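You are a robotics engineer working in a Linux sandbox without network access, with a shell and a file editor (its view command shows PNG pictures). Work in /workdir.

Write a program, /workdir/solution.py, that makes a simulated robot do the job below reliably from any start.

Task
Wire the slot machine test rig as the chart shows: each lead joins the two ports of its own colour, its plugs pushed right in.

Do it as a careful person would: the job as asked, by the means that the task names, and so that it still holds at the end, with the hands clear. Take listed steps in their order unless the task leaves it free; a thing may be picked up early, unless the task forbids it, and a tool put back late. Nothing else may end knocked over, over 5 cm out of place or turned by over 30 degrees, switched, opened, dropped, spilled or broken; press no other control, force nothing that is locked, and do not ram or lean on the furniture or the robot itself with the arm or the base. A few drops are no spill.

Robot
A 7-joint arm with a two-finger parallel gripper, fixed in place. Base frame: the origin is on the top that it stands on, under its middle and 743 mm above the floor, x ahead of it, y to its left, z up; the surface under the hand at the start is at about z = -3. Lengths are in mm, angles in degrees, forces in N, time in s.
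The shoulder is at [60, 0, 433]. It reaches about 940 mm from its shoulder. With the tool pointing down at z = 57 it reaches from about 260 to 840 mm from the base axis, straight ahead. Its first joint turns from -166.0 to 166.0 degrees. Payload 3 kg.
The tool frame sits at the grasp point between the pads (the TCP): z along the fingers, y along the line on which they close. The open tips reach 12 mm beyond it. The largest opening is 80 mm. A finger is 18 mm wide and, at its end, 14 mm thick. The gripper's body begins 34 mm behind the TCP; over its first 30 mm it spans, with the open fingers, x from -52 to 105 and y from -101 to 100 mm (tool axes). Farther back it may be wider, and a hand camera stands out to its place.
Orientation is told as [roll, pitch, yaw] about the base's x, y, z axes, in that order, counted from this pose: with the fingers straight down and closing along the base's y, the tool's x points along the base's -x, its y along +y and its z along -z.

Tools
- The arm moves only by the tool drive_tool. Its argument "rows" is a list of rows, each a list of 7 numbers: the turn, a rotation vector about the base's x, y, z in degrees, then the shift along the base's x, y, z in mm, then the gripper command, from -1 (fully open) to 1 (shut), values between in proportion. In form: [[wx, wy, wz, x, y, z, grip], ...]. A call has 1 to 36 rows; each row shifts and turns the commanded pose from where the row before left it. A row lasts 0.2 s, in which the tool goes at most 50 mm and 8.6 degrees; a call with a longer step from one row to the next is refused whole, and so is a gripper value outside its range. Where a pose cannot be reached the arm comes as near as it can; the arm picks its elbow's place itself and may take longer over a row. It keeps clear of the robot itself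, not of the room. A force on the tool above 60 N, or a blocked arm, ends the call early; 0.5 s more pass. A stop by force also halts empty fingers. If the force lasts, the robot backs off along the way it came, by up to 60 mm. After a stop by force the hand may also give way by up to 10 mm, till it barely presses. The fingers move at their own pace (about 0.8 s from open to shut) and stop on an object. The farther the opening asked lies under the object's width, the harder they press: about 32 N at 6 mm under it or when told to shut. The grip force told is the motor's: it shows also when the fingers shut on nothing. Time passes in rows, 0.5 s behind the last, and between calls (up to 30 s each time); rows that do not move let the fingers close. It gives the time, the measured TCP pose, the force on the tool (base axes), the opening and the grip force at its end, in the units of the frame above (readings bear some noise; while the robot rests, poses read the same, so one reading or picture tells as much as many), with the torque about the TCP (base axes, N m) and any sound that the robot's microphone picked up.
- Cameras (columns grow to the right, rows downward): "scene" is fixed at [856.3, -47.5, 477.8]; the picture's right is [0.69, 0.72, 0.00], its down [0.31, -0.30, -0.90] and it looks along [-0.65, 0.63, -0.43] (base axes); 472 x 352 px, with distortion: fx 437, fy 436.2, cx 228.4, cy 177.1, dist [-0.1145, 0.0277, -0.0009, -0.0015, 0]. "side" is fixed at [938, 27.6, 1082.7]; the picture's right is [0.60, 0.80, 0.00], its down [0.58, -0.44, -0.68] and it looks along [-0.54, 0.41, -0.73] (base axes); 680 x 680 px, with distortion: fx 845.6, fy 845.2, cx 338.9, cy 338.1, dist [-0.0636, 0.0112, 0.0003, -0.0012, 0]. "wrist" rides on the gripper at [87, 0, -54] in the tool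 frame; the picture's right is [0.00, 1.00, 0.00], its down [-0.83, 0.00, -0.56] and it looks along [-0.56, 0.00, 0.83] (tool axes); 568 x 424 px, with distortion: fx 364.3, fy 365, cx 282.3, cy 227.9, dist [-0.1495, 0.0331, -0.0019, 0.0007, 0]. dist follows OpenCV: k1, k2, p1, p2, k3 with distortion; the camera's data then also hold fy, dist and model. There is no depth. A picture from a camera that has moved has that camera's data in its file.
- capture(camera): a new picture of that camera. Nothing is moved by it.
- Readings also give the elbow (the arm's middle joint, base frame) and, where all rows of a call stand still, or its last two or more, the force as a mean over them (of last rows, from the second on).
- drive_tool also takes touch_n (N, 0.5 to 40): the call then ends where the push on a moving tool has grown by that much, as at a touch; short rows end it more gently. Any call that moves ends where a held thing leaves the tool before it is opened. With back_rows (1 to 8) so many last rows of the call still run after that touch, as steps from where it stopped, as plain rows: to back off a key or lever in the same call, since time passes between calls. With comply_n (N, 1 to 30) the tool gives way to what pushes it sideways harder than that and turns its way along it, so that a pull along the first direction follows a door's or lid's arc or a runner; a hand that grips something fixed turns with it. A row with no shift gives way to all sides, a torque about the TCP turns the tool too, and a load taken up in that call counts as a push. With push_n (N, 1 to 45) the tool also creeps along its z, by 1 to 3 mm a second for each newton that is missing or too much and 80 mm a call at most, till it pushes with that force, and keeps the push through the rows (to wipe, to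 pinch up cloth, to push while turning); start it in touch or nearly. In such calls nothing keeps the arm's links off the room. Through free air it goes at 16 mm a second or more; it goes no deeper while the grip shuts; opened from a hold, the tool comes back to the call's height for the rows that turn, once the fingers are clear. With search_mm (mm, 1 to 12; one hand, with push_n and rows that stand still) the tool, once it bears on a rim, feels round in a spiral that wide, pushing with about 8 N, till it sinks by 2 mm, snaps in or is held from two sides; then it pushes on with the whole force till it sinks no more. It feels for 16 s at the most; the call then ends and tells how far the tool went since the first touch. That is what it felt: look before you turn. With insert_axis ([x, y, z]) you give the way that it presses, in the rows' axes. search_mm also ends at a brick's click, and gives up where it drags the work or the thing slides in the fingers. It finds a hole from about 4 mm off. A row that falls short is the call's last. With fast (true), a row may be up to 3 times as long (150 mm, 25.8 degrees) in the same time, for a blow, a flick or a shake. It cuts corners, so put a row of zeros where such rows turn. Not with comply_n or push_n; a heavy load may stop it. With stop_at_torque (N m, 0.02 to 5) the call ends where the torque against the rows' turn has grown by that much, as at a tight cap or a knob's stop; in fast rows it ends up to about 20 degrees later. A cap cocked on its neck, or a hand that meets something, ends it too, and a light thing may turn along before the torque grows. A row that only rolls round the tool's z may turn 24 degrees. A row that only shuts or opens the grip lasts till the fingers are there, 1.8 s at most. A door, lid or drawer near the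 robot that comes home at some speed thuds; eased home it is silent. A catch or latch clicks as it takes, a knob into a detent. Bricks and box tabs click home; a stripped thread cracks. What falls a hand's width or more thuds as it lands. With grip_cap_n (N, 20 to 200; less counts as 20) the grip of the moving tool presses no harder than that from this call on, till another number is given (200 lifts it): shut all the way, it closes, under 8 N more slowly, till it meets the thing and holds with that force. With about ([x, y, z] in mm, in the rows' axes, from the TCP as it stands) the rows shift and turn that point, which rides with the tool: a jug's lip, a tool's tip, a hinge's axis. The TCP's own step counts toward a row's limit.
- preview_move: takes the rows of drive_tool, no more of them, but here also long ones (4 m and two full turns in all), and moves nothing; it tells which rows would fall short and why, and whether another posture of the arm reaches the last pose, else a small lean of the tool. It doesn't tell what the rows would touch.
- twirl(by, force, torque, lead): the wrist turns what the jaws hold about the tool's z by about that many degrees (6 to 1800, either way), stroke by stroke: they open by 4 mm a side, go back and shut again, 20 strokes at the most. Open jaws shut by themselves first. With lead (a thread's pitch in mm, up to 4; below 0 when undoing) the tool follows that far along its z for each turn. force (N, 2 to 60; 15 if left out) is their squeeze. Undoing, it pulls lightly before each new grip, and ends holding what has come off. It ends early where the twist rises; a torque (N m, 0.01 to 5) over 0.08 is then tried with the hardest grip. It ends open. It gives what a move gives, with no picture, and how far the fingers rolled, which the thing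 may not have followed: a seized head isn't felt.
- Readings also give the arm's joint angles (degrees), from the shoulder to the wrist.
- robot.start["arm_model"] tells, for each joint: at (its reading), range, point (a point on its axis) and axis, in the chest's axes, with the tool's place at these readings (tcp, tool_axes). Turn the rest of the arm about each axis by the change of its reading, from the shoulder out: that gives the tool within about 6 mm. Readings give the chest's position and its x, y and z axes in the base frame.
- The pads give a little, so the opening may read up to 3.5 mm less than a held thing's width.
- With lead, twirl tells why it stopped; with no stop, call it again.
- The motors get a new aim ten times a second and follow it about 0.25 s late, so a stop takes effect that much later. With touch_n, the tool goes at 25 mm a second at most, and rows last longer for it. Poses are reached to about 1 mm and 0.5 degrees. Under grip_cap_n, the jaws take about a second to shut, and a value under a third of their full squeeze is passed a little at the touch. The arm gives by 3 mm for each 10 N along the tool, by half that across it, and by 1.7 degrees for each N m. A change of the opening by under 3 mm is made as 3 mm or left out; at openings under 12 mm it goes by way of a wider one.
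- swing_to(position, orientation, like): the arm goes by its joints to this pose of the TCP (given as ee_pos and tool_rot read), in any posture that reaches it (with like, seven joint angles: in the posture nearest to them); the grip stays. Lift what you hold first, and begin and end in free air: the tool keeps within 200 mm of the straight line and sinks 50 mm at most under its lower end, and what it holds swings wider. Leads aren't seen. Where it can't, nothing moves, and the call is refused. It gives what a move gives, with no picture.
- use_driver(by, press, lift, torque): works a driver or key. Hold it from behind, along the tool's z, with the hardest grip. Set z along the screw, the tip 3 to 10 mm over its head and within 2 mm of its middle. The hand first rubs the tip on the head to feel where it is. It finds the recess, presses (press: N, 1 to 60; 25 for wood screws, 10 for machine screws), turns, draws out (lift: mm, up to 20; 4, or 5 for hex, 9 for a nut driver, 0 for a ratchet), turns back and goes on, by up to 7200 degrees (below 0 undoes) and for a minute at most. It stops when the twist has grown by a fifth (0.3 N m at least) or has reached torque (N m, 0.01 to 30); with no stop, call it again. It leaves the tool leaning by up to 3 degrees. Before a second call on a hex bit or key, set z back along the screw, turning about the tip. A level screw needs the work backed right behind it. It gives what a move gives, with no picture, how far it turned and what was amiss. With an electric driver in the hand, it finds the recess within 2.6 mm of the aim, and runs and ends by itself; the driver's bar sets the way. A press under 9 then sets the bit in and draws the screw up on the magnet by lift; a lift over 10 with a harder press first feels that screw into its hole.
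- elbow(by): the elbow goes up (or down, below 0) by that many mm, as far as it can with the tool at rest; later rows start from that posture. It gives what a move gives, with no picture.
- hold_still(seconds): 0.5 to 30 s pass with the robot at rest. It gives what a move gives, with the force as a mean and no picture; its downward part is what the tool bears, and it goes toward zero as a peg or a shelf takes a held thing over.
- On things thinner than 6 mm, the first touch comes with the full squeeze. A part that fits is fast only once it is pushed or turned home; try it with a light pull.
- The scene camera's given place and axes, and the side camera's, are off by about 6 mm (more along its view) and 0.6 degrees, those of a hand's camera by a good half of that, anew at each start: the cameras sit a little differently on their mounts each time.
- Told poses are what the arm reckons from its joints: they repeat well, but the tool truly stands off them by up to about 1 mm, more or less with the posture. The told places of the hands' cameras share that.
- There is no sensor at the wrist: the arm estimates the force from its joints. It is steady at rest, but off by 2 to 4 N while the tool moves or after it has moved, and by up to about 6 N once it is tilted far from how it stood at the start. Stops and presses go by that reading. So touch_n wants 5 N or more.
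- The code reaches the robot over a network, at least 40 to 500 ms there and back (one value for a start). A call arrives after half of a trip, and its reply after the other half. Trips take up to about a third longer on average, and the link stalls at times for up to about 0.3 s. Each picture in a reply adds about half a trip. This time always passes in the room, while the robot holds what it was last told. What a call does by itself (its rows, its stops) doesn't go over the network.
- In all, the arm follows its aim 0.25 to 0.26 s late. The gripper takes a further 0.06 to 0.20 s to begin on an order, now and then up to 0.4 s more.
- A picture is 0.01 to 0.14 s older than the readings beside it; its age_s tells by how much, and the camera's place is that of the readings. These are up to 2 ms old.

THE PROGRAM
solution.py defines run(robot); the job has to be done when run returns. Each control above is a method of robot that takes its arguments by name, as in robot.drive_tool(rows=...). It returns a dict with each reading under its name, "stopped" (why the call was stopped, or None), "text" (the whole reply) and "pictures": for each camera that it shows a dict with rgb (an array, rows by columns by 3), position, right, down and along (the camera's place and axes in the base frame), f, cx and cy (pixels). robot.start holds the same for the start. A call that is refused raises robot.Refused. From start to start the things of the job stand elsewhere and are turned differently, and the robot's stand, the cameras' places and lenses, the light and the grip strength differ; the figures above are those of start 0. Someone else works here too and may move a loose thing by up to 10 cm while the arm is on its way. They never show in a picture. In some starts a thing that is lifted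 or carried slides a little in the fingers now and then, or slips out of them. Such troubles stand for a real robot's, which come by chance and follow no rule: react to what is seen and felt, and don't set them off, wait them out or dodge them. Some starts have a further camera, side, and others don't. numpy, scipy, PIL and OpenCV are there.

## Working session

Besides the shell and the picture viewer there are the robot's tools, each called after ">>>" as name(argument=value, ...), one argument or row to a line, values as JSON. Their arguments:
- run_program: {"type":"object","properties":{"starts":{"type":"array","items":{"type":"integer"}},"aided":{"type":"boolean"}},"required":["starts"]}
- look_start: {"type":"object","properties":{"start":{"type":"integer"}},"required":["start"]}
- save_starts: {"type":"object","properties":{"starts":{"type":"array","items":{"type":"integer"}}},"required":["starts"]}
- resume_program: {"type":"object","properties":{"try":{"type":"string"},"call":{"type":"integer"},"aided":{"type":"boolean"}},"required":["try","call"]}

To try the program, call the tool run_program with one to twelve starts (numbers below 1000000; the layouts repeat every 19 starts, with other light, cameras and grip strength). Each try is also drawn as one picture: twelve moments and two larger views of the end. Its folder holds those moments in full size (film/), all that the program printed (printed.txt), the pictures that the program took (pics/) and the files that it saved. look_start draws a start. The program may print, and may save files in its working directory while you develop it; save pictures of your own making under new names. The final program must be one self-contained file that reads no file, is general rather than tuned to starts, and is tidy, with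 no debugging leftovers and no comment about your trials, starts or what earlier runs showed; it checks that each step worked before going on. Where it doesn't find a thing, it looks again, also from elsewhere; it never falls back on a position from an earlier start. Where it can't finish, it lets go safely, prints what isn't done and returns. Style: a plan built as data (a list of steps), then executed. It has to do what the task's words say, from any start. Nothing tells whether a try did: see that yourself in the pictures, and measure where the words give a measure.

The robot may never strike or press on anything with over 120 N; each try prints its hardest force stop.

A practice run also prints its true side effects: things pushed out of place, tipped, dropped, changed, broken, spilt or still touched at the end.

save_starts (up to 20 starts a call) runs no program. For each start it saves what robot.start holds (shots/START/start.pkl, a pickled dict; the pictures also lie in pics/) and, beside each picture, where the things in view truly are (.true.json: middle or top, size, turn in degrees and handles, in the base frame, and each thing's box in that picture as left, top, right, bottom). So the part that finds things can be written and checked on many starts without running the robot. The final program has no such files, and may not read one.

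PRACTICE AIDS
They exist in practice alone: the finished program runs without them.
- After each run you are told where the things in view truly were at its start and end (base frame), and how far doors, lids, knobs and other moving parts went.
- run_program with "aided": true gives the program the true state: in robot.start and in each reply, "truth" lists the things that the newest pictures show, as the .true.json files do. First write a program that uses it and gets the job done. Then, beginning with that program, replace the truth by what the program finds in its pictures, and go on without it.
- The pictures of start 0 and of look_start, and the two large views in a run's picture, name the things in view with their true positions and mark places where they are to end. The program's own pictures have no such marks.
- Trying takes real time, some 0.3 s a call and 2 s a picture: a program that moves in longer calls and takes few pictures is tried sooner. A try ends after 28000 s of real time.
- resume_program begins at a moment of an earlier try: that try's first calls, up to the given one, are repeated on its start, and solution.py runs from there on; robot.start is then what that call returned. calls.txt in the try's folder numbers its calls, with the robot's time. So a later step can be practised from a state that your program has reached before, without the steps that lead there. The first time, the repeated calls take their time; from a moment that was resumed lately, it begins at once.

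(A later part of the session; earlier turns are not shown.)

```bash
cd /workdir && cat src/e_plan.py && cat src/c_arm.py && cat dev/trace.py
```

```text
# ---------------------------------------------------------------- the plan

Step = namedtuple("Step", "action args tries")

SURVEY = [
    Step("find_rig", (), 2),
    Step("measure_hub", (0, 55, 220, 25), 1),
    Step("measure_hub", (-35, 45, 220, 22), 1),
    Step("measure_hub", (0, 5, 200, 20), 1),
    Step("measure_hub", (50, 45, 220, 22), 1),
    *[Step("measure_port", ((colour, "unit"),), 1) for colour in ("yellow", "red", "green", "blue")],
    *[Step("scan", (u,), 1) for u in (250, 0, -250)],
]


def wiring_plan(ports):
    """Every port is connected, then all are gone over again: each look mends what it finds amiss."""
    wiring = [step for port in ports for step in (Step("make_room", (port,), 2), Step("connect", (port,), 7))]
    return wiring + [Step("connect", (port,), 4) for port in ports]


def execute(job, plan):
    for step in plan:
        for _ in range(step.tries):
            try:
                getattr(job, step.action)(*step.args)
                break
            except (Setback, job.robot.Refused):
                job.recover()
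        if job.rig is None:
            return


def run(robot):
    job = Job(robot)
    execute(job, SURVEY)
    if job.rig is not None:
        execute(job, wiring_plan(job.port_order()))
        job.withdraw()
    undone = [f"{colour} plug at the {kind}" for colour, kind in PORTS if (colour, kind) not in job.home]
    print("Not done: " + ", ".join(undone) if undone else "All eight plugs are in.")


# ---------------------------------------------------------------- the arm

CAMERA = np.array([87.0, 0.0, -54.0])
CAMERA_TILT = 34.0
GAPE = 27.0
LIGHT, FIRM = 20, 200
PALM = np.concatenate([skin(low, high, 12) for low, high in (
    ((-21, -101, -100), (21, 101, -34)), ((-28, -50, -100), (28, 50, -60)), ((-52, -25, -83), (-27, 25, -47)),
    ((70, -18, -85), (110, 18, -47)), ((20, -18, -90), (70, 18, -62)))])
FINGER = np.concatenate([skin((-9, 0, -10), (9, 14, 12), 4), skin((-10, 0, -34), (10, 25, -12), 8)])


def fingers(width):
    finger = FINGER + [0, width / 2, 0]
    return np.r_[finger, finger * [1, -1, 1]]


def clearance(hand, boxes, width=GAPE):
    points = hand.apply(np.r_[PALM, fingers(width)])
    return min((box.distance(points).min() for box in boxes if box.distance(hand.pos) < 170), default=np.inf)


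def viewpoint(target, axes, distance, angle=CAMERA_TILT):
    """The hand's pose that has a point at a distance from the camera and at an angle to the fingers."""
    sight = np.array([-np.sin(np.radians(angle)), 0, np.cos(np.radians(angle))])
    return Pose(target - axes @ (CAMERA + distance * sight), axes)


class Arm:
    """Moves between poses of the tool, and tells which poses can be reached."""

    def __init__(self, robot):
        self.robot = robot
        self.reading = robot.start
        self.model = {key: np.array(value, float) for key, value in robot.start["arm_model"].items()}
        self.chest = np.array(robot.start["chest position"], float)
        self.shoulder = self.chest + self.model["point"][1]
        self.grip = -1.0
        self.squeeze = FIRM
        self.aim = None
        self.sounds = ""

    width = property(lambda self: self.reading["gripper_width"])
    force = property(lambda self: np.array(self.reading["wrist_force"], float))

    @property
    def pose(self):
        spin = Rotation.from_euler("xyz", self.reading["tool_rot"], degrees=True).as_matrix()
        return Pose(self.reading["ee_pos"], spin @ hand_axes(180))

    def forward(self, joints):
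        spin, shift = np.tile(np.eye(3), (len(joints), 1, 1)), np.tile(self.chest, (len(joints), 1))
        points, axes = [], []
        for point, axis, angle in zip(self.model["point"], self.model["axis"], (joints - self.model["at"]).T):
            points.append(spin @ point + shift)
            axes.append(spin @ axis)
            spin = spin @ turn(axis / np.linalg.norm(axis), angle)
            shift = points[-1] - spin @ point
        return spin @ self.model["tcp"] + shift, spin @ self.model["tool_axes"].T, np.stack(points, 1), np.stack(axes, 1)

    def reachable(self, poses):
        """Which poses the arm takes with its elbow up, not swung back, and room left in every joint."""
        places, frames = np.array([pose.pos for pose in poses]), np.array([pose.axes for pose in poses])
        out = places - self.shoulder
        joints = np.tile([0.0, 35, 0, 115, 0, 35, 0], (len(poses), 1))
        joints[:, 0] = np.degrees(np.arctan2(out[:, 1], out[:, 0]))
        joints[:, 6] = wrap(joints[:, 0] - np.degrees(np.arctan2(frames[:, 1, 1], frames[:, 0, 1])) + 135) - 45
        for _ in range(25):
            tcp, tool, points, axes = self.forward(joints)
            twist = Rotation.from_matrix(frames @ tool.transpose(0, 2, 1)).as_rotvec()
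            error = np.c_[places - tcp, 300 * twist, -20 * np.radians(joints[:, 2])]
            upright = np.broadcast_to(20 * np.eye(7)[:, 2:3], (len(poses), 7, 1))
            slopes = np.concatenate([np.cross(axes, tcp[:, None] - points), 300 * axes, upright], 2)
            change = np.linalg.solve(slopes @ slopes.transpose(0, 2, 1) + 300 * np.eye(7), slopes @ error[..., None])
            joints += np.clip(np.degrees(change[..., 0]), -15, 15)
            joints[:, 3] = np.maximum(joints[:, 3], 36)
        room = np.minimum(joints - self.model["range"][:, 0], self.model["range"][:, 1] - joints)
        there = np.linalg.norm(error[:, :6], axis=1) < 1.0
        return there & (joints[:, 1] > -22) & (room > [10, 2, 10, 2, 10, 4, 10]).all(1)

    def rows(self, poses, step, pace):
        """Rows through poses, turning the way that keeps the last joint in the middle of its range."""
        here, wrist, rows = self.pose, self.reading["joint angles"][6], []
        for there in poses:
            wrist += wrap(bearing(there.pos - self.shoulder) - bearing(here.pos - self.shoulder))
            yaw = wrap(bearing(there.axes[:, 1]) - bearing(here.axes[:, 1]))
            if abs(yaw) > 30:
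                yaw = min((yaw - 360, yaw, yaw + 360), key=lambda yaw: abs(wrist - yaw - self.model["range"][6].mean()))
            tip = Rotation.from_matrix(turn(UP, -yaw) @ there.axes @ here.axes.T).as_rotvec(degrees=True)
            shift = there.pos - here.pos
            count = int(np.ceil(max(1, np.linalg.norm(shift) / step, (abs(yaw) + np.linalg.norm(tip)) / pace)))
            spins = [Rotation.from_matrix(turn(UP, yaw * k / count) @ turn(tip, k / count)) for k in range(count + 1)]
            rows += [[*(b * a.inv()).as_rotvec(degrees=True).tolist(), *(shift / count).tolist(), self.grip]
                     for a, b in zip(spins, spins[1:])]
            here, wrist = there, wrist - yaw
        return rows

    def allows(self, *poses):
        """Whether the robot itself finds nothing against a way through these poses."""
        try:
            return "would fall short" not in self.robot.preview_move(rows=self.rows(poses, 200, 60)[:36])
        except self.robot.Refused:
            return False

    def drive(self, rows, **options):
        """Runs rows. Gives why they were stopped, or None."""
        for first in range(0, len(rows), 36):
            self.reading = self.robot.drive_tool(rows=rows[first:first + 36], grip_cap_n=self.squeeze, **options)
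            self.sounds += str(self.reading.get("heard", ""))
            if self.reading["stopped"]:
                return self.reading["stopped"]
        return None

    def move(self, *poses, step=40.0, pace=7.0, **options):
        return self.drive(self.rows(poses, step, pace), **options)

    def strain(self, spin, shift):
        """Moves the arm's aim, which lies ahead of the tool while it pushes."""
        aim = self.aim or self.pose
        stopped = self.drive([[*spin.tolist(), *shift.tolist(), self.grip]])
        self.aim = None if stopped else Pose(aim.pos + shift, turn(spin, 1) @ aim.axes)
        return stopped

    def relax(self):
        """Takes the aim back to where the tool is."""
        if self.aim:
            row = np.r_[rotation_between(self.aim.axes, self.pose.axes), self.pose.pos - self.aim.pos]
            self.drive([[*(0.19 * row).tolist(), self.grip]] * 5)
        self.aim = None

    def stay(self, count=1, **options):
        return self.drive([[0, 0, 0, 0, 0, 0, self.grip]] * count, **options)

    def open(self, width):
        grip = 1 - width / 40.0
        if grip != self.grip:
            self.grip = grip
            self.stay()

    def picture(self, camera="wrist"):
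        return self.robot.capture(camera=camera)["pictures"][camera]


# ---------------------------------------------------------------- grasps

class Grasp(namedtuple("Grasp", "lean roll flip along rise yaw")):
    """A way to take a lying plug by its sides.

    The hand leans back over the cable, rolls about the plug and, flipped, has its camera at the rear.
    The TCP lies `along` ahead of the body's middle, and the fingers end `rise` higher than they could.
    Where room is short, the hand comes down askew by `yaw`.
    """

    span, taper, freedom = BODY[1], 0.0, HELD
    gape = property(lambda self: GAPE + 0.45 * abs(self.yaw))
    closing = property(lambda self: self.hold)

    @property
    @functools.cache
    def hold(self):
        """The hand's pose in the plug's axes."""
        lean, roll = np.radians([abs(self.lean), abs(self.roll)])
        reach = 12 * np.cos(lean) + 9 * np.sin(lean)
        tip = 14 * np.sin(roll) + max(0.0, 1.2 - abs(self.roll) / 12) + self.rise
        half = self.span / 2 + 1.5 * np.sin(roll)
        side = half * np.cos(roll) - reach * np.sin(roll) - self.span / 2
        height = tip + half * np.sin(roll) + reach * np.cos(roll) - BODY[2] / 2
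        axes = hand_axes(self.yaw, self.lean, self.roll) @ turn(UP, 180 * self.flip)
        return Pose([self.along, np.sign(self.roll) * side, height], axes)

    @property
    def landing(self):
        """Where the open fingers come down."""
        return self.hold + (self.gape - self.span) / 2 * np.sin(np.radians(abs(self.roll))) * UP

    @property
    def squeeze(self):
        """A hard grip of a rolled hand would twist the plug out."""
        return LIGHT if abs(self.roll) > 7 else FIRM

    @property
    def firm(self):
        """Whether it keeps the plug level and bears the push into a port."""
        return not self.yaw and not self.roll and -10 <= self.along <= 4 and self.lean >= 0

    @property
    def cost(self):
        lean = abs(self.lean - 22) / 12 if not self.roll else 1.5 + abs(self.lean) / 6
        place = abs(self.along + 4) / 4 + 0.4 * self.rise
        return lean + place + abs(self.roll) / 2.5 + 5 * self.flip + abs(self.yaw) / 3


class CableGrasp(Grasp):
    """A way to take a cable from the table."""

    span, gape, squeeze = CABLE, 17.0, LIGHT
    cost = property(lambda self: abs(self.lean) / 3 + abs(self.roll))


class RearGrasp(namedtuple("RearGrasp", "roll flip")):
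    """A way to hold a plug in a port by its round strain relief.

    The fingers bear on the back of the body, and the hand may roll, which takes it farther.
    """

    span, taper, freedom, gape, squeeze = RELIEF, 3.7, HELD_BEHIND, 18.0, FIRM
    landing = property(lambda self: self.hold + [-3, 0, 0])
    closing = property(lambda self: self.hold + [0.7, 0, 0])

    @property
    def hold(self):
        axes = hand_axes(0, 0, self.roll) @ turn(UP, 180 * self.flip)
        return Pose([-BODY[0] / 2 - 9, 0, 0] - 4 * axes[:, 2], axes)


def either_way(*angles):
    return [side * angle for angle in angles for side in (1, -1)]


def all_grasps():
    rolls = [0] + either_way(3, 6, 9, 12, 15, 18, 21)
    square = itertools.product((-12, 0, 6, 14, 22, 30, 38), rolls, (0, 1), (-4, -9, 2, 9, -14, -19), (0, 4.5), [0])
    askew = itertools.product((0, 14, 30), [0] + either_way(6, 12, 16), [0], (-4, -12), (0, 4.5), either_way(12, 24))
    grasps = [Grasp(*values) for values in itertools.chain(square, askew)]
    return sorted((grasp for grasp in grasps if not grasp.rise or abs(grasp.roll) < 8), key=lambda grasp: grasp.cost)


GRASPS = all_grasps()
CABLE_GRASPS = [CableGrasp(lean, 0, flip, 0, -1.6, 0) for lean in (0, 6, -6, 14, -14) for flip in (0, 1)]
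REAR_GRASPS = [RearGrasp(roll, flip) for flip in (0, 1) for roll in [0] + either_way(*range(4, 31, 2))]


import sys, pickle as _pk, time as _time, traceback as _tb
_say = open("say.txt", "w"); _depth = [0]; _J = [None]
def _fmt(x):
    j = _J[0]
    if isinstance(x, Pose):
        if j is not None and j.rig is not None and np.linalg.norm(x.pos) > 100:
            l = j.rig.frame.inverse @ x
            return "P(%.1f %.1f %.1f h%.0f)" % (*l.pos, wrap(l.heading - 90))
        return "p(%.1f %.1f %.1f)" % tuple(x.pos)
    if isinstance(x, Grasp): return "G" + str(tuple(x))
    if isinstance(x, RearGrasp): return "R" + str(tuple(x))
    if isinstance(x, Plug): return x.colour + _fmt(x.pose)
    if isinstance(x, (list, tuple)):
        return "[" + " ".join(_fmt(y) for y in x[:8]) + "]"
    if isinstance(x, (float, np.floating)): return "%.2f" % x
    if isinstance(x, np.ndarray): return str(x.round(1)) if x.size < 8 else "arr"
    if isinstance(x, (Overview, View, dict)): return type(x).__name__
    return str(x)
def _note(*a): print("  " * _depth[0] + " ".join(map(str, a)), file=_say, flush=True)
class _Rec:
    def __init__(s, robot):
        s._r = robot; s.start = robot.start; s.Refused = robot.Refused; s.log = [("start", {}, robot.start)]; s.prev = 0; s.line = []
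    def __getattr__(s, name):
        f = getattr(s._r, name)
        def call(**kw):
            r = f(**kw); s.log.append((name, kw, r)); j = _J[0]; n = len(s.log) - 1
            if name == "drive_tool":
                odd = {k: v for k, v in r.items() if k.startswith(("out of", "heard", "the tool went", "the fore", "the upper", "the hand"))}
                if sys._getframe(2).f_code.co_name == "strain" and not r["stopped"]:
                    L = sys._getframe(3).f_locals; j.arm.reading = r
                    s.line.append("%.0f:%.1f%s" % (-np.array(r["wrist_force"]) @ j.rig.inward, j.lack(L["port"], L["hold"]), r["heard"] if "heard" in r else ""))
                elif j.rig is not None and (r["stopped"] or odd):
                    f_ = np.array(r["wrist_force"]) @ j.rig.frame.axes
                    _note("#%d t%.0f" % (n, r["clock"]), j.rig.local(r["ee_pos"]).round(1), "F", f_.round(0), "w", r["gripper_width"], {k: v for k, v in kw.items() if k not in ("rows", "insert_axis", "grip_cap_n")}, ("TOUCH" if "as much as was asked" in (r["stopped"] or "") else (r["stopped"] or "")[8:75]), odd or "")
            if name == "capture": s.lastpic = n
            if name == "preview_move" and "would fall short" in r: _note("#%d preview" % n, r["would fall short"][:90])
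            if name == "capture": s.lastpic = n
            return r
        return call
def _rv(m): return Rotation.from_matrix(m).as_rotvec(degrees=True)
def _true(job, e):
    T = [t for t in job.robot.log[job.robot.lastpic][2].get("truth", []) if "plug" in t["name"]]
    if not T: return ""
    t = min(T, key=lambda t: np.linalg.norm(t["centre"] - e.pos))
    return "true%s p%d y%d" % ((e.inverse.apply(t["centre"]) + [1.4, 0, 0]).round(1), 90 - t["tilt"], round(wrap(t["yaw"] + 90 - e.heading)))
def _wrap(cls, name):
    f = getattr(cls, name, None)
    if f is None: return
    def g(self, *a, **k):
        if cls is Job: _J[0] = self
        loud = name in ("find_rig", "pick", "lay", "recover", "connect", "withdraw", "tug", "make_room", "topple") or (name == "take" and sys._getframe(1).f_code.co_name != "pick")
        if loud: _note(name, *map(_fmt, a))
        _depth[0] += 1; pic = getattr(self.robot, "lastpic", 0)
        try: r = f(self, *a, **k)
        except Exception as e:
            if not hasattr(e, "told"): _note("!!", name, "#%d" % (len(self.robot.log) - 1), str(e)[:100], "w", self.arm.width, "s%.2f" % _fit[0])
            e.told = 1; raise
        finally: _depth[0] -= 1
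        if name == "check_hold":
            d = a[1] @ r.inverse; rd = self.robot.log[self.robot.lastpic - 1][2]
            _note("hold #%d" % self.robot.lastpic, d.pos.round(1), "w", self.arm.width, "s%.2f" % _fit[0], *([_rv(d.axes).round(1), "w0", self.width, _true(self, self.arm.pose @ a[1].inverse)] if self.grasp.taper else []))
        elif name == "overlook": _note("overlook #%d" % self.robot.lastpic, *[_fmt(p) for v in r.plugs.values() for p in v])
        elif name == "pull": _note("out", self.width, self.arm.width)
        elif name in ("push", "ease"): _note(name, *self.robot.line, "=", _fmt(r)); self.robot.line = []
        elif name == "pick": _note("ref x%.1f s%.2f" % (r.pos[0] - a[1].along, _fit[0]))
        elif name == "inspect":
            S = self.rig.seat(a[0])
            if pic != self.robot.lastpic: _note("inspect #%d" % self.robot.lastpic, "%.2f" % _fit[0], _fmt(S.inverse @ _fit[1]), *([] if a[0] in self.home else [_rv((S.inverse @ _fit[1]).axes).round(), r and "out", _true(self, S)]))
        elif name in ("plan_shift", "port_order"): _note("=", name, _fmt(r))
        return r
    setattr(cls, name, g)
for _n in "find_rig overlook locate plan_shift pick lay check_hold enter ease push pull inspect recover connect withdraw regrip take port_order tug make_room topple".split(): _wrap(Job, _n)
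_fit = [0, None, None]; _fit_plug = fit_plug
def fit_plug(views, *a):
    r = _fit_plug(views, *a)
    if views[-1] is not _fit[2] or r[0] > _fit[0]: _fit[:] = [*r, views[-1]]
    return r
_run = run
def run(robot):
    r = _Rec(robot); t0 = _time.process_time()
    try: _run(r)
    except Exception: _note(_tb.format_exc()); print("CRASH", _tb.format_exc()[-300:])
    finally:
        _note("cpu %.0f" % (_time.process_time() - t0), "grip", max(x[2].get("gripper_force", 0) for x in r.log))
        _pk.dump((r.log, _J[0].rig.state if _J[0] and _J[0].rig else None), open("log.pkl", "wb"))
```

```bash
cd /workdir && sed -n 278,425p src/d_job.py
```

```text
        for spot in list(itertools.compress(spots, handy))[:12]:
            fitting = [grasp for grasp in self.reaching(list(grasps)[:150], spot) if clearance(spot @ grasp.hold, fixtures) > 6]
            grasp = self.first_allowed(plug, fitting, spot)
            if grasp:
                return grasp, spot
        return None, None

    # ---- handling a plug

    def take(self, pose, grasp):
        """Comes down on a plug from above and closes the fingers on it."""
        arm, hand, landing = self.arm, pose @ grasp.closing, pose @ grasp.landing
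        arm.move(landing + 35 * UP, landing, step=4, touch_n=8)
        if arm.pose.pos[2] > landing.pos[2] + 3:
            raise Setback("something is in the fingers' way")
        if not np.allclose(landing.pos, hand.pos):
            arm.move(landing, step=5, touch_n=10)
            arm.grip = 1 - (grasp.gape - 4) / 40
            arm.move(hand + 0.4 * (landing.pos - hand.pos) * UP)
        arm.grip, arm.squeeze = 1.0, grasp.squeeze
        arm.move(hand)
        arm.stay()
        self.grasp, self.width = grasp, arm.width
        if not 0.7 * grasp.span - 2.2 < arm.width < grasp.span + 5:
            raise Setback("the fingers did not close on the plug alone")

    def pick(self, plug, grasp):
        """Takes a loose plug, after a last look from close by. Gives the hand's pose in the plug's axes."""
        arm, hold = self.arm, grasp.hold
        arm.open(grasp.gape)
        self.travel(plug.pose @ hold + HOVER * UP)
        score, pose = fit_lying(self.glance(plug.colour), plug.colour, [plug.pose])
        if score < 0.45 or np.linalg.norm(pose.pos - plug.pose.pos) > 7:
            raise Setback("the plug has moved")
        try:
            self.take(pose, grasp)
        except Setback:
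            self.failed.append((plug.colour, grasp))
            raise
        found = pose.inverse.apply(arm.pose.pos)
        hold = Pose([found[0], hold.pos[1], found[2]], hold.axes)
        score, pose = fit_plug([self.glance(plug.colour)], plug.colour, arm.pose @ hold.inverse, TAKEN)
        return Pose([pose.inverse.apply(arm.pose.pos)[0], *hold.pos[1:]], hold.axes) if score > 0.5 else hold

    def carry(self, hold, *poses):
        """Takes the held plug through poses, and stops where it catches or slips out."""
        if self.arm.move(*[pose @ hold for pose in poses], step=5, pace=4, touch_n=14) or self.arm.width < 3:
            raise Setback("the plug caught on something or slipped out")

    def lay(self, hold, spot, slack):
        """Lays the held plug down, going a little past the spot first to slacken its cable."""
        start = self.arm.pose @ hold.inverse
        way = self.way(start, spot)
        beyond = way[-1] + np.clip(0.5 * (spot.pos - start.pos) @ self.rig.along, -slack, slack) * self.rig.along
        self.carry(hold, *way, *([beyond, way[-1]] if self.arm.reachable([beyond @ hold])[0] else []))
        if self.arm.width < BODY[2] + 2:
            self.topple(hold, way[-1])
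        else:
            self.carry(hold, spot + 20 * UP)
            self.arm.move(spot @ hold + UP, step=3, touch_n=7)
        self.let_go()

    def topple(self, hold, above):
        """Rolls a plug that is held on its side, so that it comes to lie flat: one way, or else next time the other."""
        self.topples += 1
        for roll in either_way(50 * (-1) ** self.topples):
            rolled = above.nudged(np.r_[0, 0, 2, roll, 0, 0])
            if clearance(rolled @ hold, self.fixtures(), 44) > 3 and self.arm.reachable([rolled @ hold])[0]:
                self.carry(hold, rolled)
                self.arm.open(44)
                self.arm.move(above @ hold, touch_n=14)
                return
        raise Setback("there is no room to turn the plug over")

    def let_go(self):
        """Opens and lifts the hand. Its cable may wedge a plug between the fingers, so they open wider on the way."""
        arm = self.arm
        if arm.grip == 1:
            arm.squeeze = FIRM
            arm.open(max(GAPE, arm.width + 7))
            arm.move(arm.pose + 10 * UP, step=5, touch_n=20)
            arm.open(44)
        self.rise(HOVER)

    def check_hold(self, port, hold, trust):
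        """Sees over a port how the plug really sits in the fingers. Gives the hand's pose in the plug's axes."""
        arm, grasp, tip = self.arm, self.grasp, np.array([BODY[0] / 2 + NOSES[port[0]][0], 0, 0])
        above = self.approach(port) + (CARRY - PORT_HEIGHT) * UP
        for aside in (0, 45):
            self.carry(hold, above + -aside * self.outward(port))
            expected = self.held(hold)
            score, pose = fit_plug([View(arm.picture(), self.rig.mount)], port[0], expected, grasp.freedom)
            if score > 0.5:
                change = expected.inverse @ pose
                _, y, z = change.apply(tip) if grasp.taper else change.pos
                if np.hypot(y, z) > (10 if grasp.taper else 3.5):
                    raise Setback("the plug has slid in the fingers")
                spin = rotation_between(np.eye(3), change.axes) * [0, 1, 1] * bool(grasp.taper)
                change = ORIGIN.nudged(np.r_[0, y, trust * z * (abs(z) > 1.3), spin], tip[0])
                hold = change.inverse @ hold
                break
        if aside:
            self.carry(hold, above)
        return hold

    def slid(self):
        """How far the fingers have slid back along a strain relief, which tapers."""
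        return self.grasp.taper * max(self.width - self.arm.width - 0.1, 0)

    def held(self, hold):
        """The pose of the held plug."""
        return self.arm.pose @ (hold + [-self.slid(), 0, 0]).inverse

    def lack(self, port, hold):
        """How far the held plug is from being right in."""
        return -self.rig.seat(port).inverse.apply(self.held(hold).pos)[0]

    def thrust(self):
        return -self.arm.force @ self.rig.inward

    def bear(self, port, hold, force, rock=(0, 0, 0)):
        """One step toward a force along a plug in its port. Gives why it was stopped, or None.

        The arm yields under a load, so the hand is kept straight by its readings and gives way sideways.
        """
        arm, inward, thrust = self.arm, self.rig.inward, self.thrust()
        straight = self.rig.seat(port).nudged(np.r_[0, 0, 0, rock]) @ hold
        spin = np.clip(0.8 * rotation_between(arm.pose.axes, straight.axes), -4.5, 4.5)
        shift = np.clip(0.35 * (force - thrust), -3, 4) * inward + 0.09 * (arm.force + thrust * inward)
        return arm.strain(spin, shift + np.cross(np.radians(spin), arm.pose.pos - self.rig.mark(*port)))

    def ease(self, port, hold, bite):
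        """Eases a plug's nose so far into a port. Gives whether it went in or stood on the rim."""
        for _ in range(30):
            depth, thrust = NOSES[port[0]][0] - self.lack(port, hold), self.thrust()
            if depth > bite or thrust > (21 if depth < -0.5 else 38) or self.bear(port, hold, 1.15 * thrust + 3):
                break
        self.arm.relax()
        return depth > bite

    def enter(self, port, hold, bite=BITE):
        """Sets the held plug's nose into a port, feeling for the hole where it meets the rim. Gives the true hold."""
        arm, inward, nose = self.arm, self.rig.inward, NOSES[port[0]][0]
        self.carry(hold, *self.way(arm.pose @ hold.inverse, self.approach(port))[:-1])
        for search, trust in ((0, 1), (3, 0), (5, 0.5)):
            seen = self.check_hold(port, hold, trust)
            self.carry(seen, self.approach(port))
            arm.move(self.approach(port) @ seen + 3 * inward)
```

```bash
cd /workdir && cat src/a_geometry.py src/b_vision.py
```

```text
"""Wires the slot machine test rig: every lead into the two ports of its own colour.

Lengths are in mm, angles in degrees, forces in N. The rig's own frame has its origin on the table under
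the middle of the hub's face: u runs along the faces to the right, n into them, h up.
"""
import functools
import itertools
from collections import namedtuple

import cv2
import numpy as np
from scipy.optimize import least_squares
from scipy.spatial.transform import Rotation

# The rig: colours, the ports' nominal places along u, and the sizes of its parts.
COLOURS = {"yellow": (235, 195, 40), "red": (205, 45, 45), "blue": (45, 105, 200), "green": (50, 155, 65)}
PORTS = {
    ("yellow", "hub"): -72, ("red", "hub"): -24, ("blue", "hub"): 24, ("green", "hub"): 72,
    ("red", "unit"): -345, ("yellow", "unit"): -205, ("green", "unit"): 205, ("blue", "unit"): 345,
}
DEVICES = {"red": (96, 100, 48), "yellow": (86, 100, 56), "hub": (198, 100, 52), "green": (90, 104, 60), "blue": (110, 60, 50)}
HOLES = {"yellow": (13.0, 9.0), "red": (6.0, 6.0), "blue": (13.5, 5.5), "green": (13.0, 9.0)}
FIELD = (32.0, 24.0)
TAB = (28.0, 10.0)
TAB_SETBACK = 9.0
PORT_HEIGHT = 30.0
HUB_HEIGHT = 52.0

# A plug: length, width and height of its body and of its nose.
BODY = np.array([34.0, 19.0, 14.0])
RELIEF = 8.4
CABLE = 4.0
NOSES = {"yellow": (12.0, 12.0, 8.0), "red": (9.0, 5.0, 5.0), "blue": (8.0, 12.5, 4.5), "green": (12.0, 12.0, 8.0)}

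# The way of a cable out of its port: toward the lead's other port, and along n.
CABLE_BEND = np.array([(0, -20), (0, -35), (0, -50), (0, -65), (3, -80), (10, -95), (22, -107)])

UP = np.array([0.0, 0.0, 1.0])
SIGNS = np.array(list(itertools.product((-1, 1), repeat=3)))


class Setback(Exception):
    """A step went otherwise than planned."""


# ---------------------------------------------------------------- geometry

def flat(angle):
    return np.array([np.cos(np.radians(angle)), np.sin(np.radians(angle)), 0.0])


def bearing(vector):
    return float(np.degrees(np.arctan2(vector[1], vector[0])))


def wrap(angle):
    return (angle + 180.0) % 360.0 - 180.0


def turn(axis, angle):
    return Rotation.from_rotvec(np.multiply.outer(angle, axis), degrees=True).as_matrix()


def rotation_between(first, second):
    return Rotation.from_matrix(second @ first.T).as_rotvec(degrees=True)


def hand_axes(heading, lean=0.0, roll=0.0):
    """Tool axes with the camera toward a heading, the hand leant back from it and rolled about it."""
    return turn(UP, heading) @ turn(flat(0), roll) @ turn(flat(90), -lean) @ np.diag([1.0, -1.0, -1.0])


class Pose:
    """A place and three axes (as columns). A plug's x runs to its nose."""

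    def __init__(self, pos, axes):
        self.pos, self.axes = np.array(pos, float), np.array(axes, float)

    heading = property(lambda self: bearing(self.axes[:, 0]))
    inverse = property(lambda self: Pose(-self.pos @ self.axes, self.axes.T))

    def __matmul__(self, other):
        return Pose(self.apply(other.pos), self.axes @ other.axes)

    def __add__(self, shift):
        return Pose(self.pos + shift, self.axes)

    def apply(self, points):
        return np.asarray(points, float) @ self.axes.T + self.pos

    def nudged(self, change, pivot=0.0):
        """The pose after a shift along its own axes and a turn about a point on its x."""
        spin = turn(change[3:], 1)
        return self @ Pose(change[:3] + pivot * (flat(0) - spin[:, 0]), spin)


ORIGIN = Pose(np.zeros(3), np.eye(3))


class Box:
    """A box between two corners that are given in a pose's axes."""

    def __init__(self, pose, low, high):
        self.pose, self.middle, self.half = pose, np.add(low, high) / 2, np.abs(np.subtract(high, low)) / 2

    corners = property(lambda self: self.pose.apply(self.middle + SIGNS * self.half))

    def distance(self, points):
        return (np.abs(self.pose.inverse.apply(points) - self.middle) - self.half).max(-1)


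def plane(origin, first, second, half_first, half_second, step):
    a = np.arange(-round(half_first / step), round(half_first / step) + 1) * step
    b = np.arange(-round(half_second / step), round(half_second / step) + 1) * step
    return origin + a[None, :, None] * first + b[:, None, None] * second


def skin(low, high, step):
    """Points all over the surface of a box."""
    lines = [np.linspace(a, b, int(abs(b - a) / step) + 2) for a, b in zip(low, high)]
    points = np.stack(np.meshgrid(*lines), -1).reshape(-1, 3)
    return points[((points == low) | (points == high)).any(1)]


# ---------------------------------------------------------------- pictures

def opponent(rgb):
    """Brightness, red against green and warm against blue, on a log scale."""
    v = np.log(np.asarray(rgb, np.float32) + 12)
    return np.stack([v.mean(-1), v[..., 0] - v[..., 1], (v[..., 0] + v[..., 1]) / 2 - v[..., 2]], -1)


class View:
    """A picture with its camera, corrected for how the camera really sits on its mount."""

    def __init__(self, picture, mount=np.zeros(6)):
        self.rgb = picture["rgb"]
        u, _, vt = np.linalg.svd(np.array([picture["right"], picture["down"], picture["along"]], float))
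        self.eye = np.array(picture["position"], float) + mount[:3] @ (u @ vt)
        self.axes = Rotation.from_rotvec(mount[3:], degrees=True).as_matrix() @ u @ vt
        self.focal = np.array([picture["f"], picture.get("fy", picture["f"])])
        self.centre = np.array([picture["cx"], picture["cy"]])
        self.dist = np.array(picture.get("dist", np.zeros(5)), float)
        self.tints = None

    def pixels(self, points):
        q = (np.asarray(points, float) - self.eye) @ self.axes.T
        depth = np.maximum(q[..., 2], 1e-3)
        x, y = np.clip(q[..., 0] / depth, -1.3, 1.3), np.clip(q[..., 1] / depth, -1.3, 1.3)
        k1, k2, p1, p2, k3 = self.dist
        r = x * x + y * y
        gain = 1 + r * (k1 + r * (k2 + r * k3))
        bent = np.stack([x * gain + 2 * p1 * x * y + p2 * (r + 2 * x * x),
                         y * gain + p1 * (r + 2 * y * y) + 2 * p2 * x * y], -1)
        return bent * self.focal + self.centre

    def sample(self, image, points):
        px = self.pixels(points).astype(np.float32)
        height, width = image.shape[:2]
        inside = (px[..., 0] >= 0) & (px[..., 0] <= width - 1) & (px[..., 1] >= 0) & (px[..., 1] <= height - 1)
        return cv2.remap(image, px[..., 0], px[..., 1], cv2.INTER_LINEAR, borderMode=cv2.BORDER_REPLICATE), inside

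    def tint(self, colour):
        """How far each pixel leans to a lead's colour."""
        if self.tints is None:
            light, red, warm = np.moveaxis(opponent(cv2.GaussianBlur(np.float32(self.rgb), (0, 0), 0.9)), -1, 0)
            self.tints = {
                "yellow": warm + 0.25 * (light - 4.5) - 2 * np.maximum(np.abs(red - 0.12) - 0.15, 0),
                "red": red,
                "blue": np.minimum(-warm, 0.5 * red - warm + 0.1),
                "green": np.minimum(-red, warm - 0.5 * red + 0.1),
            }
        return self.tints[colour]

    def blank(self, colour, boxes):
        """Takes what some boxes hide out of a colour's picture."""
        mask = np.zeros(self.rgb.shape[:2], np.uint8)
        for box in boxes:
            points = box.pose.apply(skin(box.middle - box.half, box.middle + box.half, 5))
            sights = (points - self.eye) @ self.axes.T
            points = points[np.abs(sights[:, :2]).max(1) < 1.2 * sights[:, 2]]
            if len(points) > 2:
                cv2.fillConvexPoly(mask, cv2.convexHull(np.int32(self.pixels(points))), 1)
        self.tint(colour)[mask > 0] = np.nan


# ---------------------------------------------------------------- finding the rig

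def rounded_box(grid, size, radius):
    q = np.abs(grid[..., :2]) - np.array(size) / 2 + radius
    distance = np.linalg.norm(np.maximum(q, 0), axis=-1) + np.minimum(q.max(-1), 0) - radius
    return np.clip(0.5 - distance / 0.8, 0, 1).astype(np.float32)


def peak(scores):
    """The best score and its place from the middle, to a part of a cell."""
    row, col = np.unravel_index(scores.argmax(), scores.shape)
    if row in (0, scores.shape[0] - 1) or col in (0, scores.shape[1] - 1):
        return 0.0, np.zeros(2)
    offset = []
    for index, line in ((col, scores[row]), (row, scores[:, col])):
        a, b, c = line[index - 1:index + 2]
        offset.append(index + 0.5 * (a - c) / min(a - 2 * b + c, -1e-9) - (len(line) - 1) / 2)
    return float(scores.max()), np.array(offset)


def find_hub(view, centre, reach, step=4.0):
    """The place that looks most like the hub's top, as (score, middle of its face, heading)."""
    top = np.full((96, 196, 3), 225, np.uint8)
    top[58:88, 13:184] = 140
    top[33:42, 14:94] = 130
    for k, rgb in enumerate(COLOURS.values()):
        top[4:14, 12 + 48 * k:40 + 48 * k] = rgb
    weights = np.float32([1, 1.5, 1.5])
    pattern = cv2.GaussianBlur(opponent(top), (0, 0), 1.5) * weights
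    pattern = cv2.resize(pattern, None, fx=1 / step, fy=1 / step, interpolation=cv2.INTER_AREA)
    image = opponent(cv2.GaussianBlur(view.rgb, (0, 0), 0.8)) * weights
    origin = np.array([centre[0], centre[1], HUB_HEIGHT])
    level, seen = view.sample(image, plane(origin, flat(0), flat(90), reach, reach, step))
    level = level + np.random.default_rng(0).normal(0, 0.04, level.shape).astype(np.float32)
    seen = cv2.erode(seen.astype(np.uint8), np.ones((15, 15), np.uint8))
    size, middle = level.shape[0], (level.shape[0] - 1) / 2
    rows, cols = pattern.shape[:2]
    found = []
    for angle in range(0, 360, 4):
        spin = cv2.getRotationMatrix2D((middle, middle), angle, 1)
        turned = cv2.warpAffine(level, spin, (size, size), borderMode=cv2.BORDER_REFLECT)
        scores = cv2.matchTemplate(turned, pattern, cv2.TM_CCOEFF_NORMED)
        scores *= cv2.warpAffine(seen, spin, (size, size))[rows // 2:, cols // 2:][:scores.shape[0], :scores.shape[1]]
        _, score, _, (col, row) = cv2.minMaxLoc(scores)
        front = origin + step * ((col + (cols - 1) / 2 - middle) * flat(angle) + (row - 0.5 - middle) * flat(angle + 90))
        found.append((score, front * [1, 1, 0], angle + 90.0))
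    return max(found, key=lambda hit: hit[0])


def find_mark(view, centre, right, up, colour, size, hole, reach, step=0.4):
    """The score and the pixel of a coloured tab, or of a port's field with its hole."""
    half = np.array(size) / 2 + 3
    grid = plane(np.zeros(3), flat(0), flat(90), *half, step)
    pattern = rounded_box(grid, size, 2.5 if hole else 0.5)
    if hole:
        pattern = pattern - rounded_box(grid, hole, 3.0 if hole[0] == hole[1] else 0.3)
    hue = opponent(COLOURS[colour])[1:]
    image = opponent(view.rgb)[..., 1:] @ (hue / np.linalg.norm(hue))
    patch, seen = view.sample(image, plane(centre, right, up, *(half + reach), step))
    scores = cv2.matchTemplate(patch, pattern, cv2.TM_CCOEFF_NORMED)
    scores[cv2.matchTemplate(np.float32(~seen), np.ones_like(pattern), cv2.TM_CCORR) > 0.5] = 0
    score, offset = peak(scores)
    return score, view.pixels(centre + step * (offset[0] * right + offset[1] * up))


class Rig:
    """The row of devices and the wrist camera's seat, fitted together to all sightings of the coloured marks."""

    def __init__(self, front, heading):
        self.guess = np.r_[np.zeros(6), front, heading, np.zeros(8)]
        self.spread = np.r_[[4.0] * 3, [0.4] * 3, 30, 30, 12, 5, [25.0, 2.5] * 4]
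        self.state = self.guess.copy()
        self.sightings = []

    mount = property(lambda self: self.state[:6])
    heading = property(lambda self: self.state[9])
    frame = property(lambda self: Pose(self.state[6:9], turn(UP, self.heading - 90)))
    table = property(lambda self: self.state[8])
    along = property(lambda self: flat(self.heading - 90))
    inward = property(lambda self: flat(self.heading))

    def point(self, u, n, h):
        return self.state[6:9] + u * self.along + n * self.inward + h * UP

    def local(self, points):
        return self.frame.inverse.apply(points)

    def mark(self, colour, kind):
        if kind == "tab":
            return self.point(PORTS[colour, "hub"], TAB_SETBACK, HUB_HEIGHT)
        shift = self.state[10:].reshape(4, 2)[list(COLOURS).index(colour)] * (kind == "unit")
        return self.point(PORTS[colour, kind] + shift[0], shift[1], PORT_HEIGHT)

    def seat(self, port):
        """The pose of a plug that is right in."""
        return Pose(self.mark(*port) - BODY[0] / 2 * self.inward, turn(UP, self.heading))

    def overhang(self, port, place):
        """How far a port's plug and cable, once they are in, are in the way of fingers at a place: 0 to 1."""
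        mate = PORTS[port[0], "hub"] + PORTS[port[0], "unit"] - PORTS[port]
        path = CABLE_BEND * [np.sign(mate - PORTS[port]), 1] + [PORTS[port], 0]
        return float(np.clip((55 - np.linalg.norm(path - self.local(place)[:2], axis=1).min()) / 20, 0, 1))

    def boxes(self):
        """The devices and the chart behind them."""
        boxes = [Box(self.frame, (-300, 110, -50), (300, 400, 280))]
        for name, (width, depth, height) in DEVICES.items():
            u, n, _ = np.zeros(3) if name == "hub" else self.local(self.mark(name, "unit"))
            boxes.append(Box(self.frame, (u - width / 2 - 3, n, -50), (u + width / 2 + 3, n + depth, height + 2)))
        return boxes

    def sight(self, picture, colour, kind, reach):
        shape = (self.inward, colour, TAB, None) if kind == "tab" else (UP, colour, FIELD, HOLES[colour])
        score, pixel = find_mark(View(picture, self.mount), self.mark(colour, kind), self.along, *shape, np.array(reach))
        if score > 0.58:
            self.sightings.append((picture, colour, kind, pixel))
        return score > 0.58

    def misfit(self, state):
        self.state = state
        pictures = {id(sighting[0]): sighting[0] for sighting in self.sightings}
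        views = {key: View(picture, self.mount) for key, picture in pictures.items()}
        errors = [views[id(picture)].pixels(self.mark(colour, kind)) - pixel for picture, colour, kind, pixel in self.sightings]
        return np.concatenate(errors + [0.5 * (state - self.guess) / self.spread])

    def solve(self):
        self.state = least_squares(self.misfit, self.state, loss="soft_l1", x_scale=self.spread).x


# ---------------------------------------------------------------- finding plugs

Plug = namedtuple("Plug", "colour pose")

# How far a plug may be off its guessed pose: along and about its own x, y and z, turning about x = pivot.
# Only the outline ahead of x = rear counts.
Freedom = namedtuple("Freedom", "spread pivot rear")
LYING = Freedom((8, 8, 0.5, 1, 1, 25), 0, -30)
TIPPED = Freedom((8, 8, 1, 15, 3, 25), 0, -30)
TAKEN = Freedom((4, 1.5, 0.05, 0.1, 0.1, 1.5), 0, -8)
HELD = Freedom((0.05, 1.5, 4, 1, 0.1, 1.5), 0, -8)
HELD_BEHIND = Freedom((0.3, 1, 0.6, 1, 4, 4), -19, -18)
PLUGGED = Freedom((6, 2, 0.3, 0.3, 0.3, 4), 0, -30)
HANGING = Freedom((4, 1.5, 2, 0.5, 8, 6), 22, -30)


def plug_parts(colour):
    """Corner points of a plug's three convex parts: rounded body, strain relief and nose."""
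    octant = np.array([v for v in np.ndindex(3, 3, 3) if max(v) == 2], float)
    body = SIGNS[:, None] * (BODY / 2 - 2 + 2 * octant / np.linalg.norm(octant, axis=1, keepdims=True))
    ring = np.array([[0, *flat(angle)[:2]] for angle in range(0, 360, 30)])
    relief = np.r_[4.5 * ring - [16, 0, 0], 2.75 * ring - [29, 0, 0]]
    nose = SIGNS * np.array(NOSES[colour]) / 2 + [(BODY[0] + NOSES[colour][0]) / 2, 0, 0]
    return body.reshape(-1, 3), relief, nose


def plug_boxes(plug):
    return [Box(plug.pose, part.min(0) - 30 * UP, part.max(0)) for part in plug_parts(plug.colour)]


def contour(view, pose, colour):
    """Points of a plug that lie on its coloured outline in a view, and the outward directions in the picture."""
    parts = plug_parts(colour)
    pixels = [view.pixels(pose.apply(part)).astype(np.float32) for part in parts]
    hulls = [cv2.convexHull(px, returnPoints=False)[:, 0] for px in pixels]
    facing = pose.inverse.apply(view.eye)[0] > BODY[0] / 2
    points, normals = [], []
    for k, count, covers in ((0, 60, (1, 2) if facing else (1,)), (1, 20, (0,))):
        loop = np.r_[hulls[k], hulls[k][0]]
        sides = np.diff(pixels[k][loop], axis=0)
        run = np.r_[0, np.cumsum(np.linalg.norm(sides, axis=1) + 1e-6)]
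        stops = np.linspace(0, run[-1], count, endpoint=False)
        spots = np.stack([np.interp(stops, run, column) for column in parts[k][loop].T], 1)
        keep = spots[:, 0] > -28
        for other in covers:
            shape = pixels[other][hulls[other]]
            keep &= [cv2.pointPolygonTest(shape, px.tolist(), True) < -1.5 for px in view.pixels(pose.apply(spots))]
        points.append(spots[keep])
        normals.append(sides[np.searchsorted(run, stops[keep], "right") - 1, ::-1] * [1, -1])
    if facing:
        _, width, height = NOSES[colour]
        root = np.array([[BODY[0] / 2, y, height / 2] for y in range(-4, 5, 2) if abs(y) < width / 2 - 1])
        across = view.pixels(pose.apply(root + [0, 1, 0])) - view.pixels(pose.apply(root))
        points.append(root)
        normals.append(across[:, ::-1] * [-1, 1])
    normals = np.concatenate(normals)
    return np.concatenate(points), normals / (np.linalg.norm(normals, axis=1, keepdims=True) + 1e-9)


def edges(image, pixels, normals, reach):
    """Where an image falls off most along each direction, and by how much (nan outside the picture)."""
    offsets = np.arange(-reach - 2, reach + 2.01, 0.5)
    spots = (pixels[:, None] + offsets[:, None] * normals[:, None]).astype(np.float32)
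    profile = cv2.remap(image, spots[..., 0], spots[..., 1], cv2.INTER_LINEAR, borderValue=np.nan)
    fall = np.nan_to_num(profile[:, :-4] - profile[:, 4:])
    index = 1 + (fall * np.exp(-0.5 * (offsets[2:-2] / (reach + 1)) ** 2))[:, 1:-1].argmax(1)
    before, best, after = (fall[np.arange(len(fall)), index + k] for k in (-1, 0, 1))
    shift = np.clip(0.5 * (before - after) / np.minimum(before - 2 * best + after, -1e-6), -1, 1)
    return offsets[2:-2][index] + 0.5 * shift, np.where(np.isnan(profile).any(1), np.nan, best)


def fit_plug(views, colour, guess, freedom):
    """Lays a plug's outline on pictures. Gives the share of it that was found, and the pose."""
    change, spread = np.zeros(6), np.array(freedom.spread, float)
    for margin in (6, 5, 3, 2, 1.5):
        pose, *nearby = (guess.nudged(change + step, freedom.pivot) for step in 0.1 * np.eye(7, 6, -1))
        sightings = []
        for view in views:
            points, normals = contour(view, pose, colour)
            points, normals = points[points[:, 0] > freedom.rear], normals[points[:, 0] > freedom.rear]
            if len(points) < 15:
                return 0.0, guess
            reach = margin * view.focal[0] / np.linalg.norm(guess.pos - view.eye)
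            pixels = view.pixels(pose.apply(points))
            offset, fall = edges(view.tint(colour), pixels, normals, max(2.0, reach))
            if np.isfinite(fall).sum() < 15:
                return 0.0, guess
            moved = np.array([view.pixels(other.apply(points)) for other in nearby])
            sightings.append((points, offset, fall, ((moved - pixels) * normals).sum(2).T / 0.1))
        points, offset, fall, slopes = map(np.concatenate, zip(*sightings))
        trust = weight = np.clip(np.nan_to_num(fall) / max(0.6 * np.nanmedian(fall), 0.07), 0, 1) ** 2
        for _ in range(5):
            step = np.linalg.solve(slopes.T * trust @ slopes + np.diag(spread ** -2),
                                   slopes.T * trust @ offset - change / spread ** 2)
            miss = (offset - slopes @ step) / (0.5 + 0.15 * reach)
            trust = weight / (1 + miss ** 2)
        change += step
    seen = np.isfinite(fall)
    found, (x, y, _) = (weight * (np.abs(miss) < 2))[seen], points[seen].T
    zones = [x < -18, (x > -18) & (x < -14), (np.abs(x) < 14) & (y > 0), (np.abs(x) < 14) & (y < 0), x > 14]
    shares = [found[zone].mean() for zone in zones if zone.any()]
    return float(np.mean(shares) + min(shares)) / 2, guess.nudged(change, freedom.pivot)


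def best_fit(views, colour, guesses, freedom):
    return max((fit_plug(views, colour, guess, freedom) for guess in guesses), key=lambda fit: fit[0])


def fit_lying(view, colour, guesses):
    """Fits a plug on the table, flat or tipped toward its side. Gives the score and its pose as if it lay flat."""
    score, pose = best_fit([view], colour, guesses, LYING)
    if score < 0.7:
        tipped = [guess.nudged(np.r_[0, 0, 3, roll, 0, 0]) for guess in guesses for roll in (90, 35, -35)]
        other_score, other = best_fit([view], colour, tipped, TIPPED)
        if other_score - 0.1 > score:
            score, pose = other_score - 0.1, other
    return score, Pose([*pose.pos[:2], guesses[0].pos[2]], turn(UP, pose.heading))


class Overview:
    """One picture laid flat on the table: the plugs that lie there and the spots that each lead covers."""

    STEP = 1.5

    def __init__(self, view, rig, hidden):
        self.view = view
        height = view.eye[2] - rig.table
        centre = view.eye - view.axes[2] * height / min(view.axes[2, 2], -0.5)
        reach = min(height, 300)
        self.grid = plane(np.r_[centre[:2], rig.table + 6], flat(0), flat(90), reach, reach, self.STEP)
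        inward = rig.local(self.grid)[..., 1]
        seen = np.uint8(view.sample(view.rgb, self.grid)[1] & (inward < 40))
        for box in hidden:
            rays = np.maximum(box.corners, [-np.inf, -np.inf, rig.table]) - view.eye
            shadow = view.eye + rays * (6 - height) / np.minimum(rays[:, 2:], -10)
            cv2.fillConvexPoly(seen, cv2.convexHull(np.int32((shadow - self.grid[0, 0])[:, :2] / self.STEP)), 0)
        self.seen = seen > 0
        self.covered, self.plugs = {}, {}
        disc = cv2.getStructuringElement(cv2.MORPH_ELLIPSE, (7, 7))
        top = self.seen & (inward > -200)
        for colour, least in (("yellow", 0.1), ("red", 0.12), ("blue", -0.1), ("green", -0.1)):
            image = view.sample(view.tint(colour), self.grid)[0]
            ground = cv2.medianBlur(np.uint8(np.clip(100 * (image + 1), 0, 255)), 45) / 100 - 1
            ground = np.maximum(ground, max(least, np.median(image[top]) if top.any() else least))
            rise = np.float32(np.maximum(image - ground, 0) * (self.seen & (image > least + 0.25)))
            self.covered[colour] = rise > 0.25
            self.plugs[colour] = self.fit_blobs(colour, cv2.morphologyEx(rise, cv2.MORPH_OPEN, disc))

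    def fit_blobs(self, colour, solid):
        bumps = cv2.GaussianBlur(np.minimum(solid, 0.5), (0, 0), 6 / self.STEP)
        found = []
        for _ in range(5):
            row, col = np.unravel_index(bumps.argmax(), bumps.shape)
            if bumps[row, col] < 0.08:
                break
            cv2.circle(bumps, (int(col), int(row)), int(20 / self.STEP), 0, -1)
            blob = self.grid[(np.linalg.norm(self.grid - self.grid[row, col], axis=-1) < 24) & (solid > solid[row, col] / 2)]
            if len(blob) < 20:
                continue
            heading = bearing(np.linalg.eigh(np.cov(blob.T))[1][:, -1])
            fits = []
            for extras in ((0, 180), (45, 90, 135, 225, 270, 315)):
                if all(score < 0.7 for score, _ in fits):
                    guesses = [Pose(blob.mean(0) + UP, turn(UP, heading + extra)) for extra in extras]
                    fits.append(fit_lying(self.view, colour, guesses))
            found.append(max(fits, key=lambda fit: fit[0]))
        plugs = []
        for score, pose in sorted(found, key=lambda fit: -fit[0]):
            if score > 0.48 and all(np.linalg.norm(pose.pos - other.pose.pos) > 15 for other in plugs):
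                plugs.append(Plug(colour, pose))
        return plugs

    def level(self, z):
        """The points at another height that the camera sees in line with the grid's."""
        rays = self.grid - self.view.eye
        return self.view.eye + rays * (z - self.view.eye[2]) / rays[..., 2:]

    def lookup(self, mask, points):
        """Which points lie on a mask, as the camera sees them."""
        corner, rays = self.grid[0, 0] - self.view.eye, points - self.view.eye
        cells = np.round((rays * corner[2] / rays[..., 2:] - corner)[..., :2] / self.STEP).astype(int)
        inside = ((cells >= 0) & (cells < len(mask))).all(-1)
        cells = np.clip(cells, 0, len(mask) - 1)
        return mask[cells[..., 1], cells[..., 0]] * inside

    def trace(self, plug):
        """Points along a plug's cable, as far as it can be followed."""
        ridge = cv2.GaussianBlur(np.float32(self.covered[plug.colour]), (0, 0), 1.5)
        ray = plug.pose.apply([-26, 0, 0]) - self.view.eye
        course = [self.view.eye + ray * (self.grid[0, 0, 2] - 4 - self.view.eye[2]) / ray[2]]
        heading, bends, lost = plug.pose.heading + 180, np.arange(-40, 41, 5), 0
        while len(course) < 130 and lost < 6:
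            probes = course[-1] + np.multiply.outer([6, 6, 11, 16], [flat(heading + bend) for bend in bends])
            marks = self.lookup(ridge, probes).mean(0) * np.cos(np.radians(bends))
            lost = 0 if marks.max() > 0.08 else lost + 1
            heading += 0 if lost else bends[marks.argmax()]
            course.append(course[-1] + 6 * flat(heading))
        return np.array(course[:len(course) - lost])

    def others(self, colour):
        """The spots covered by the leads of the other colours."""
        return np.any([mask for other, mask in self.covered.items() if other != colour], 0)
```

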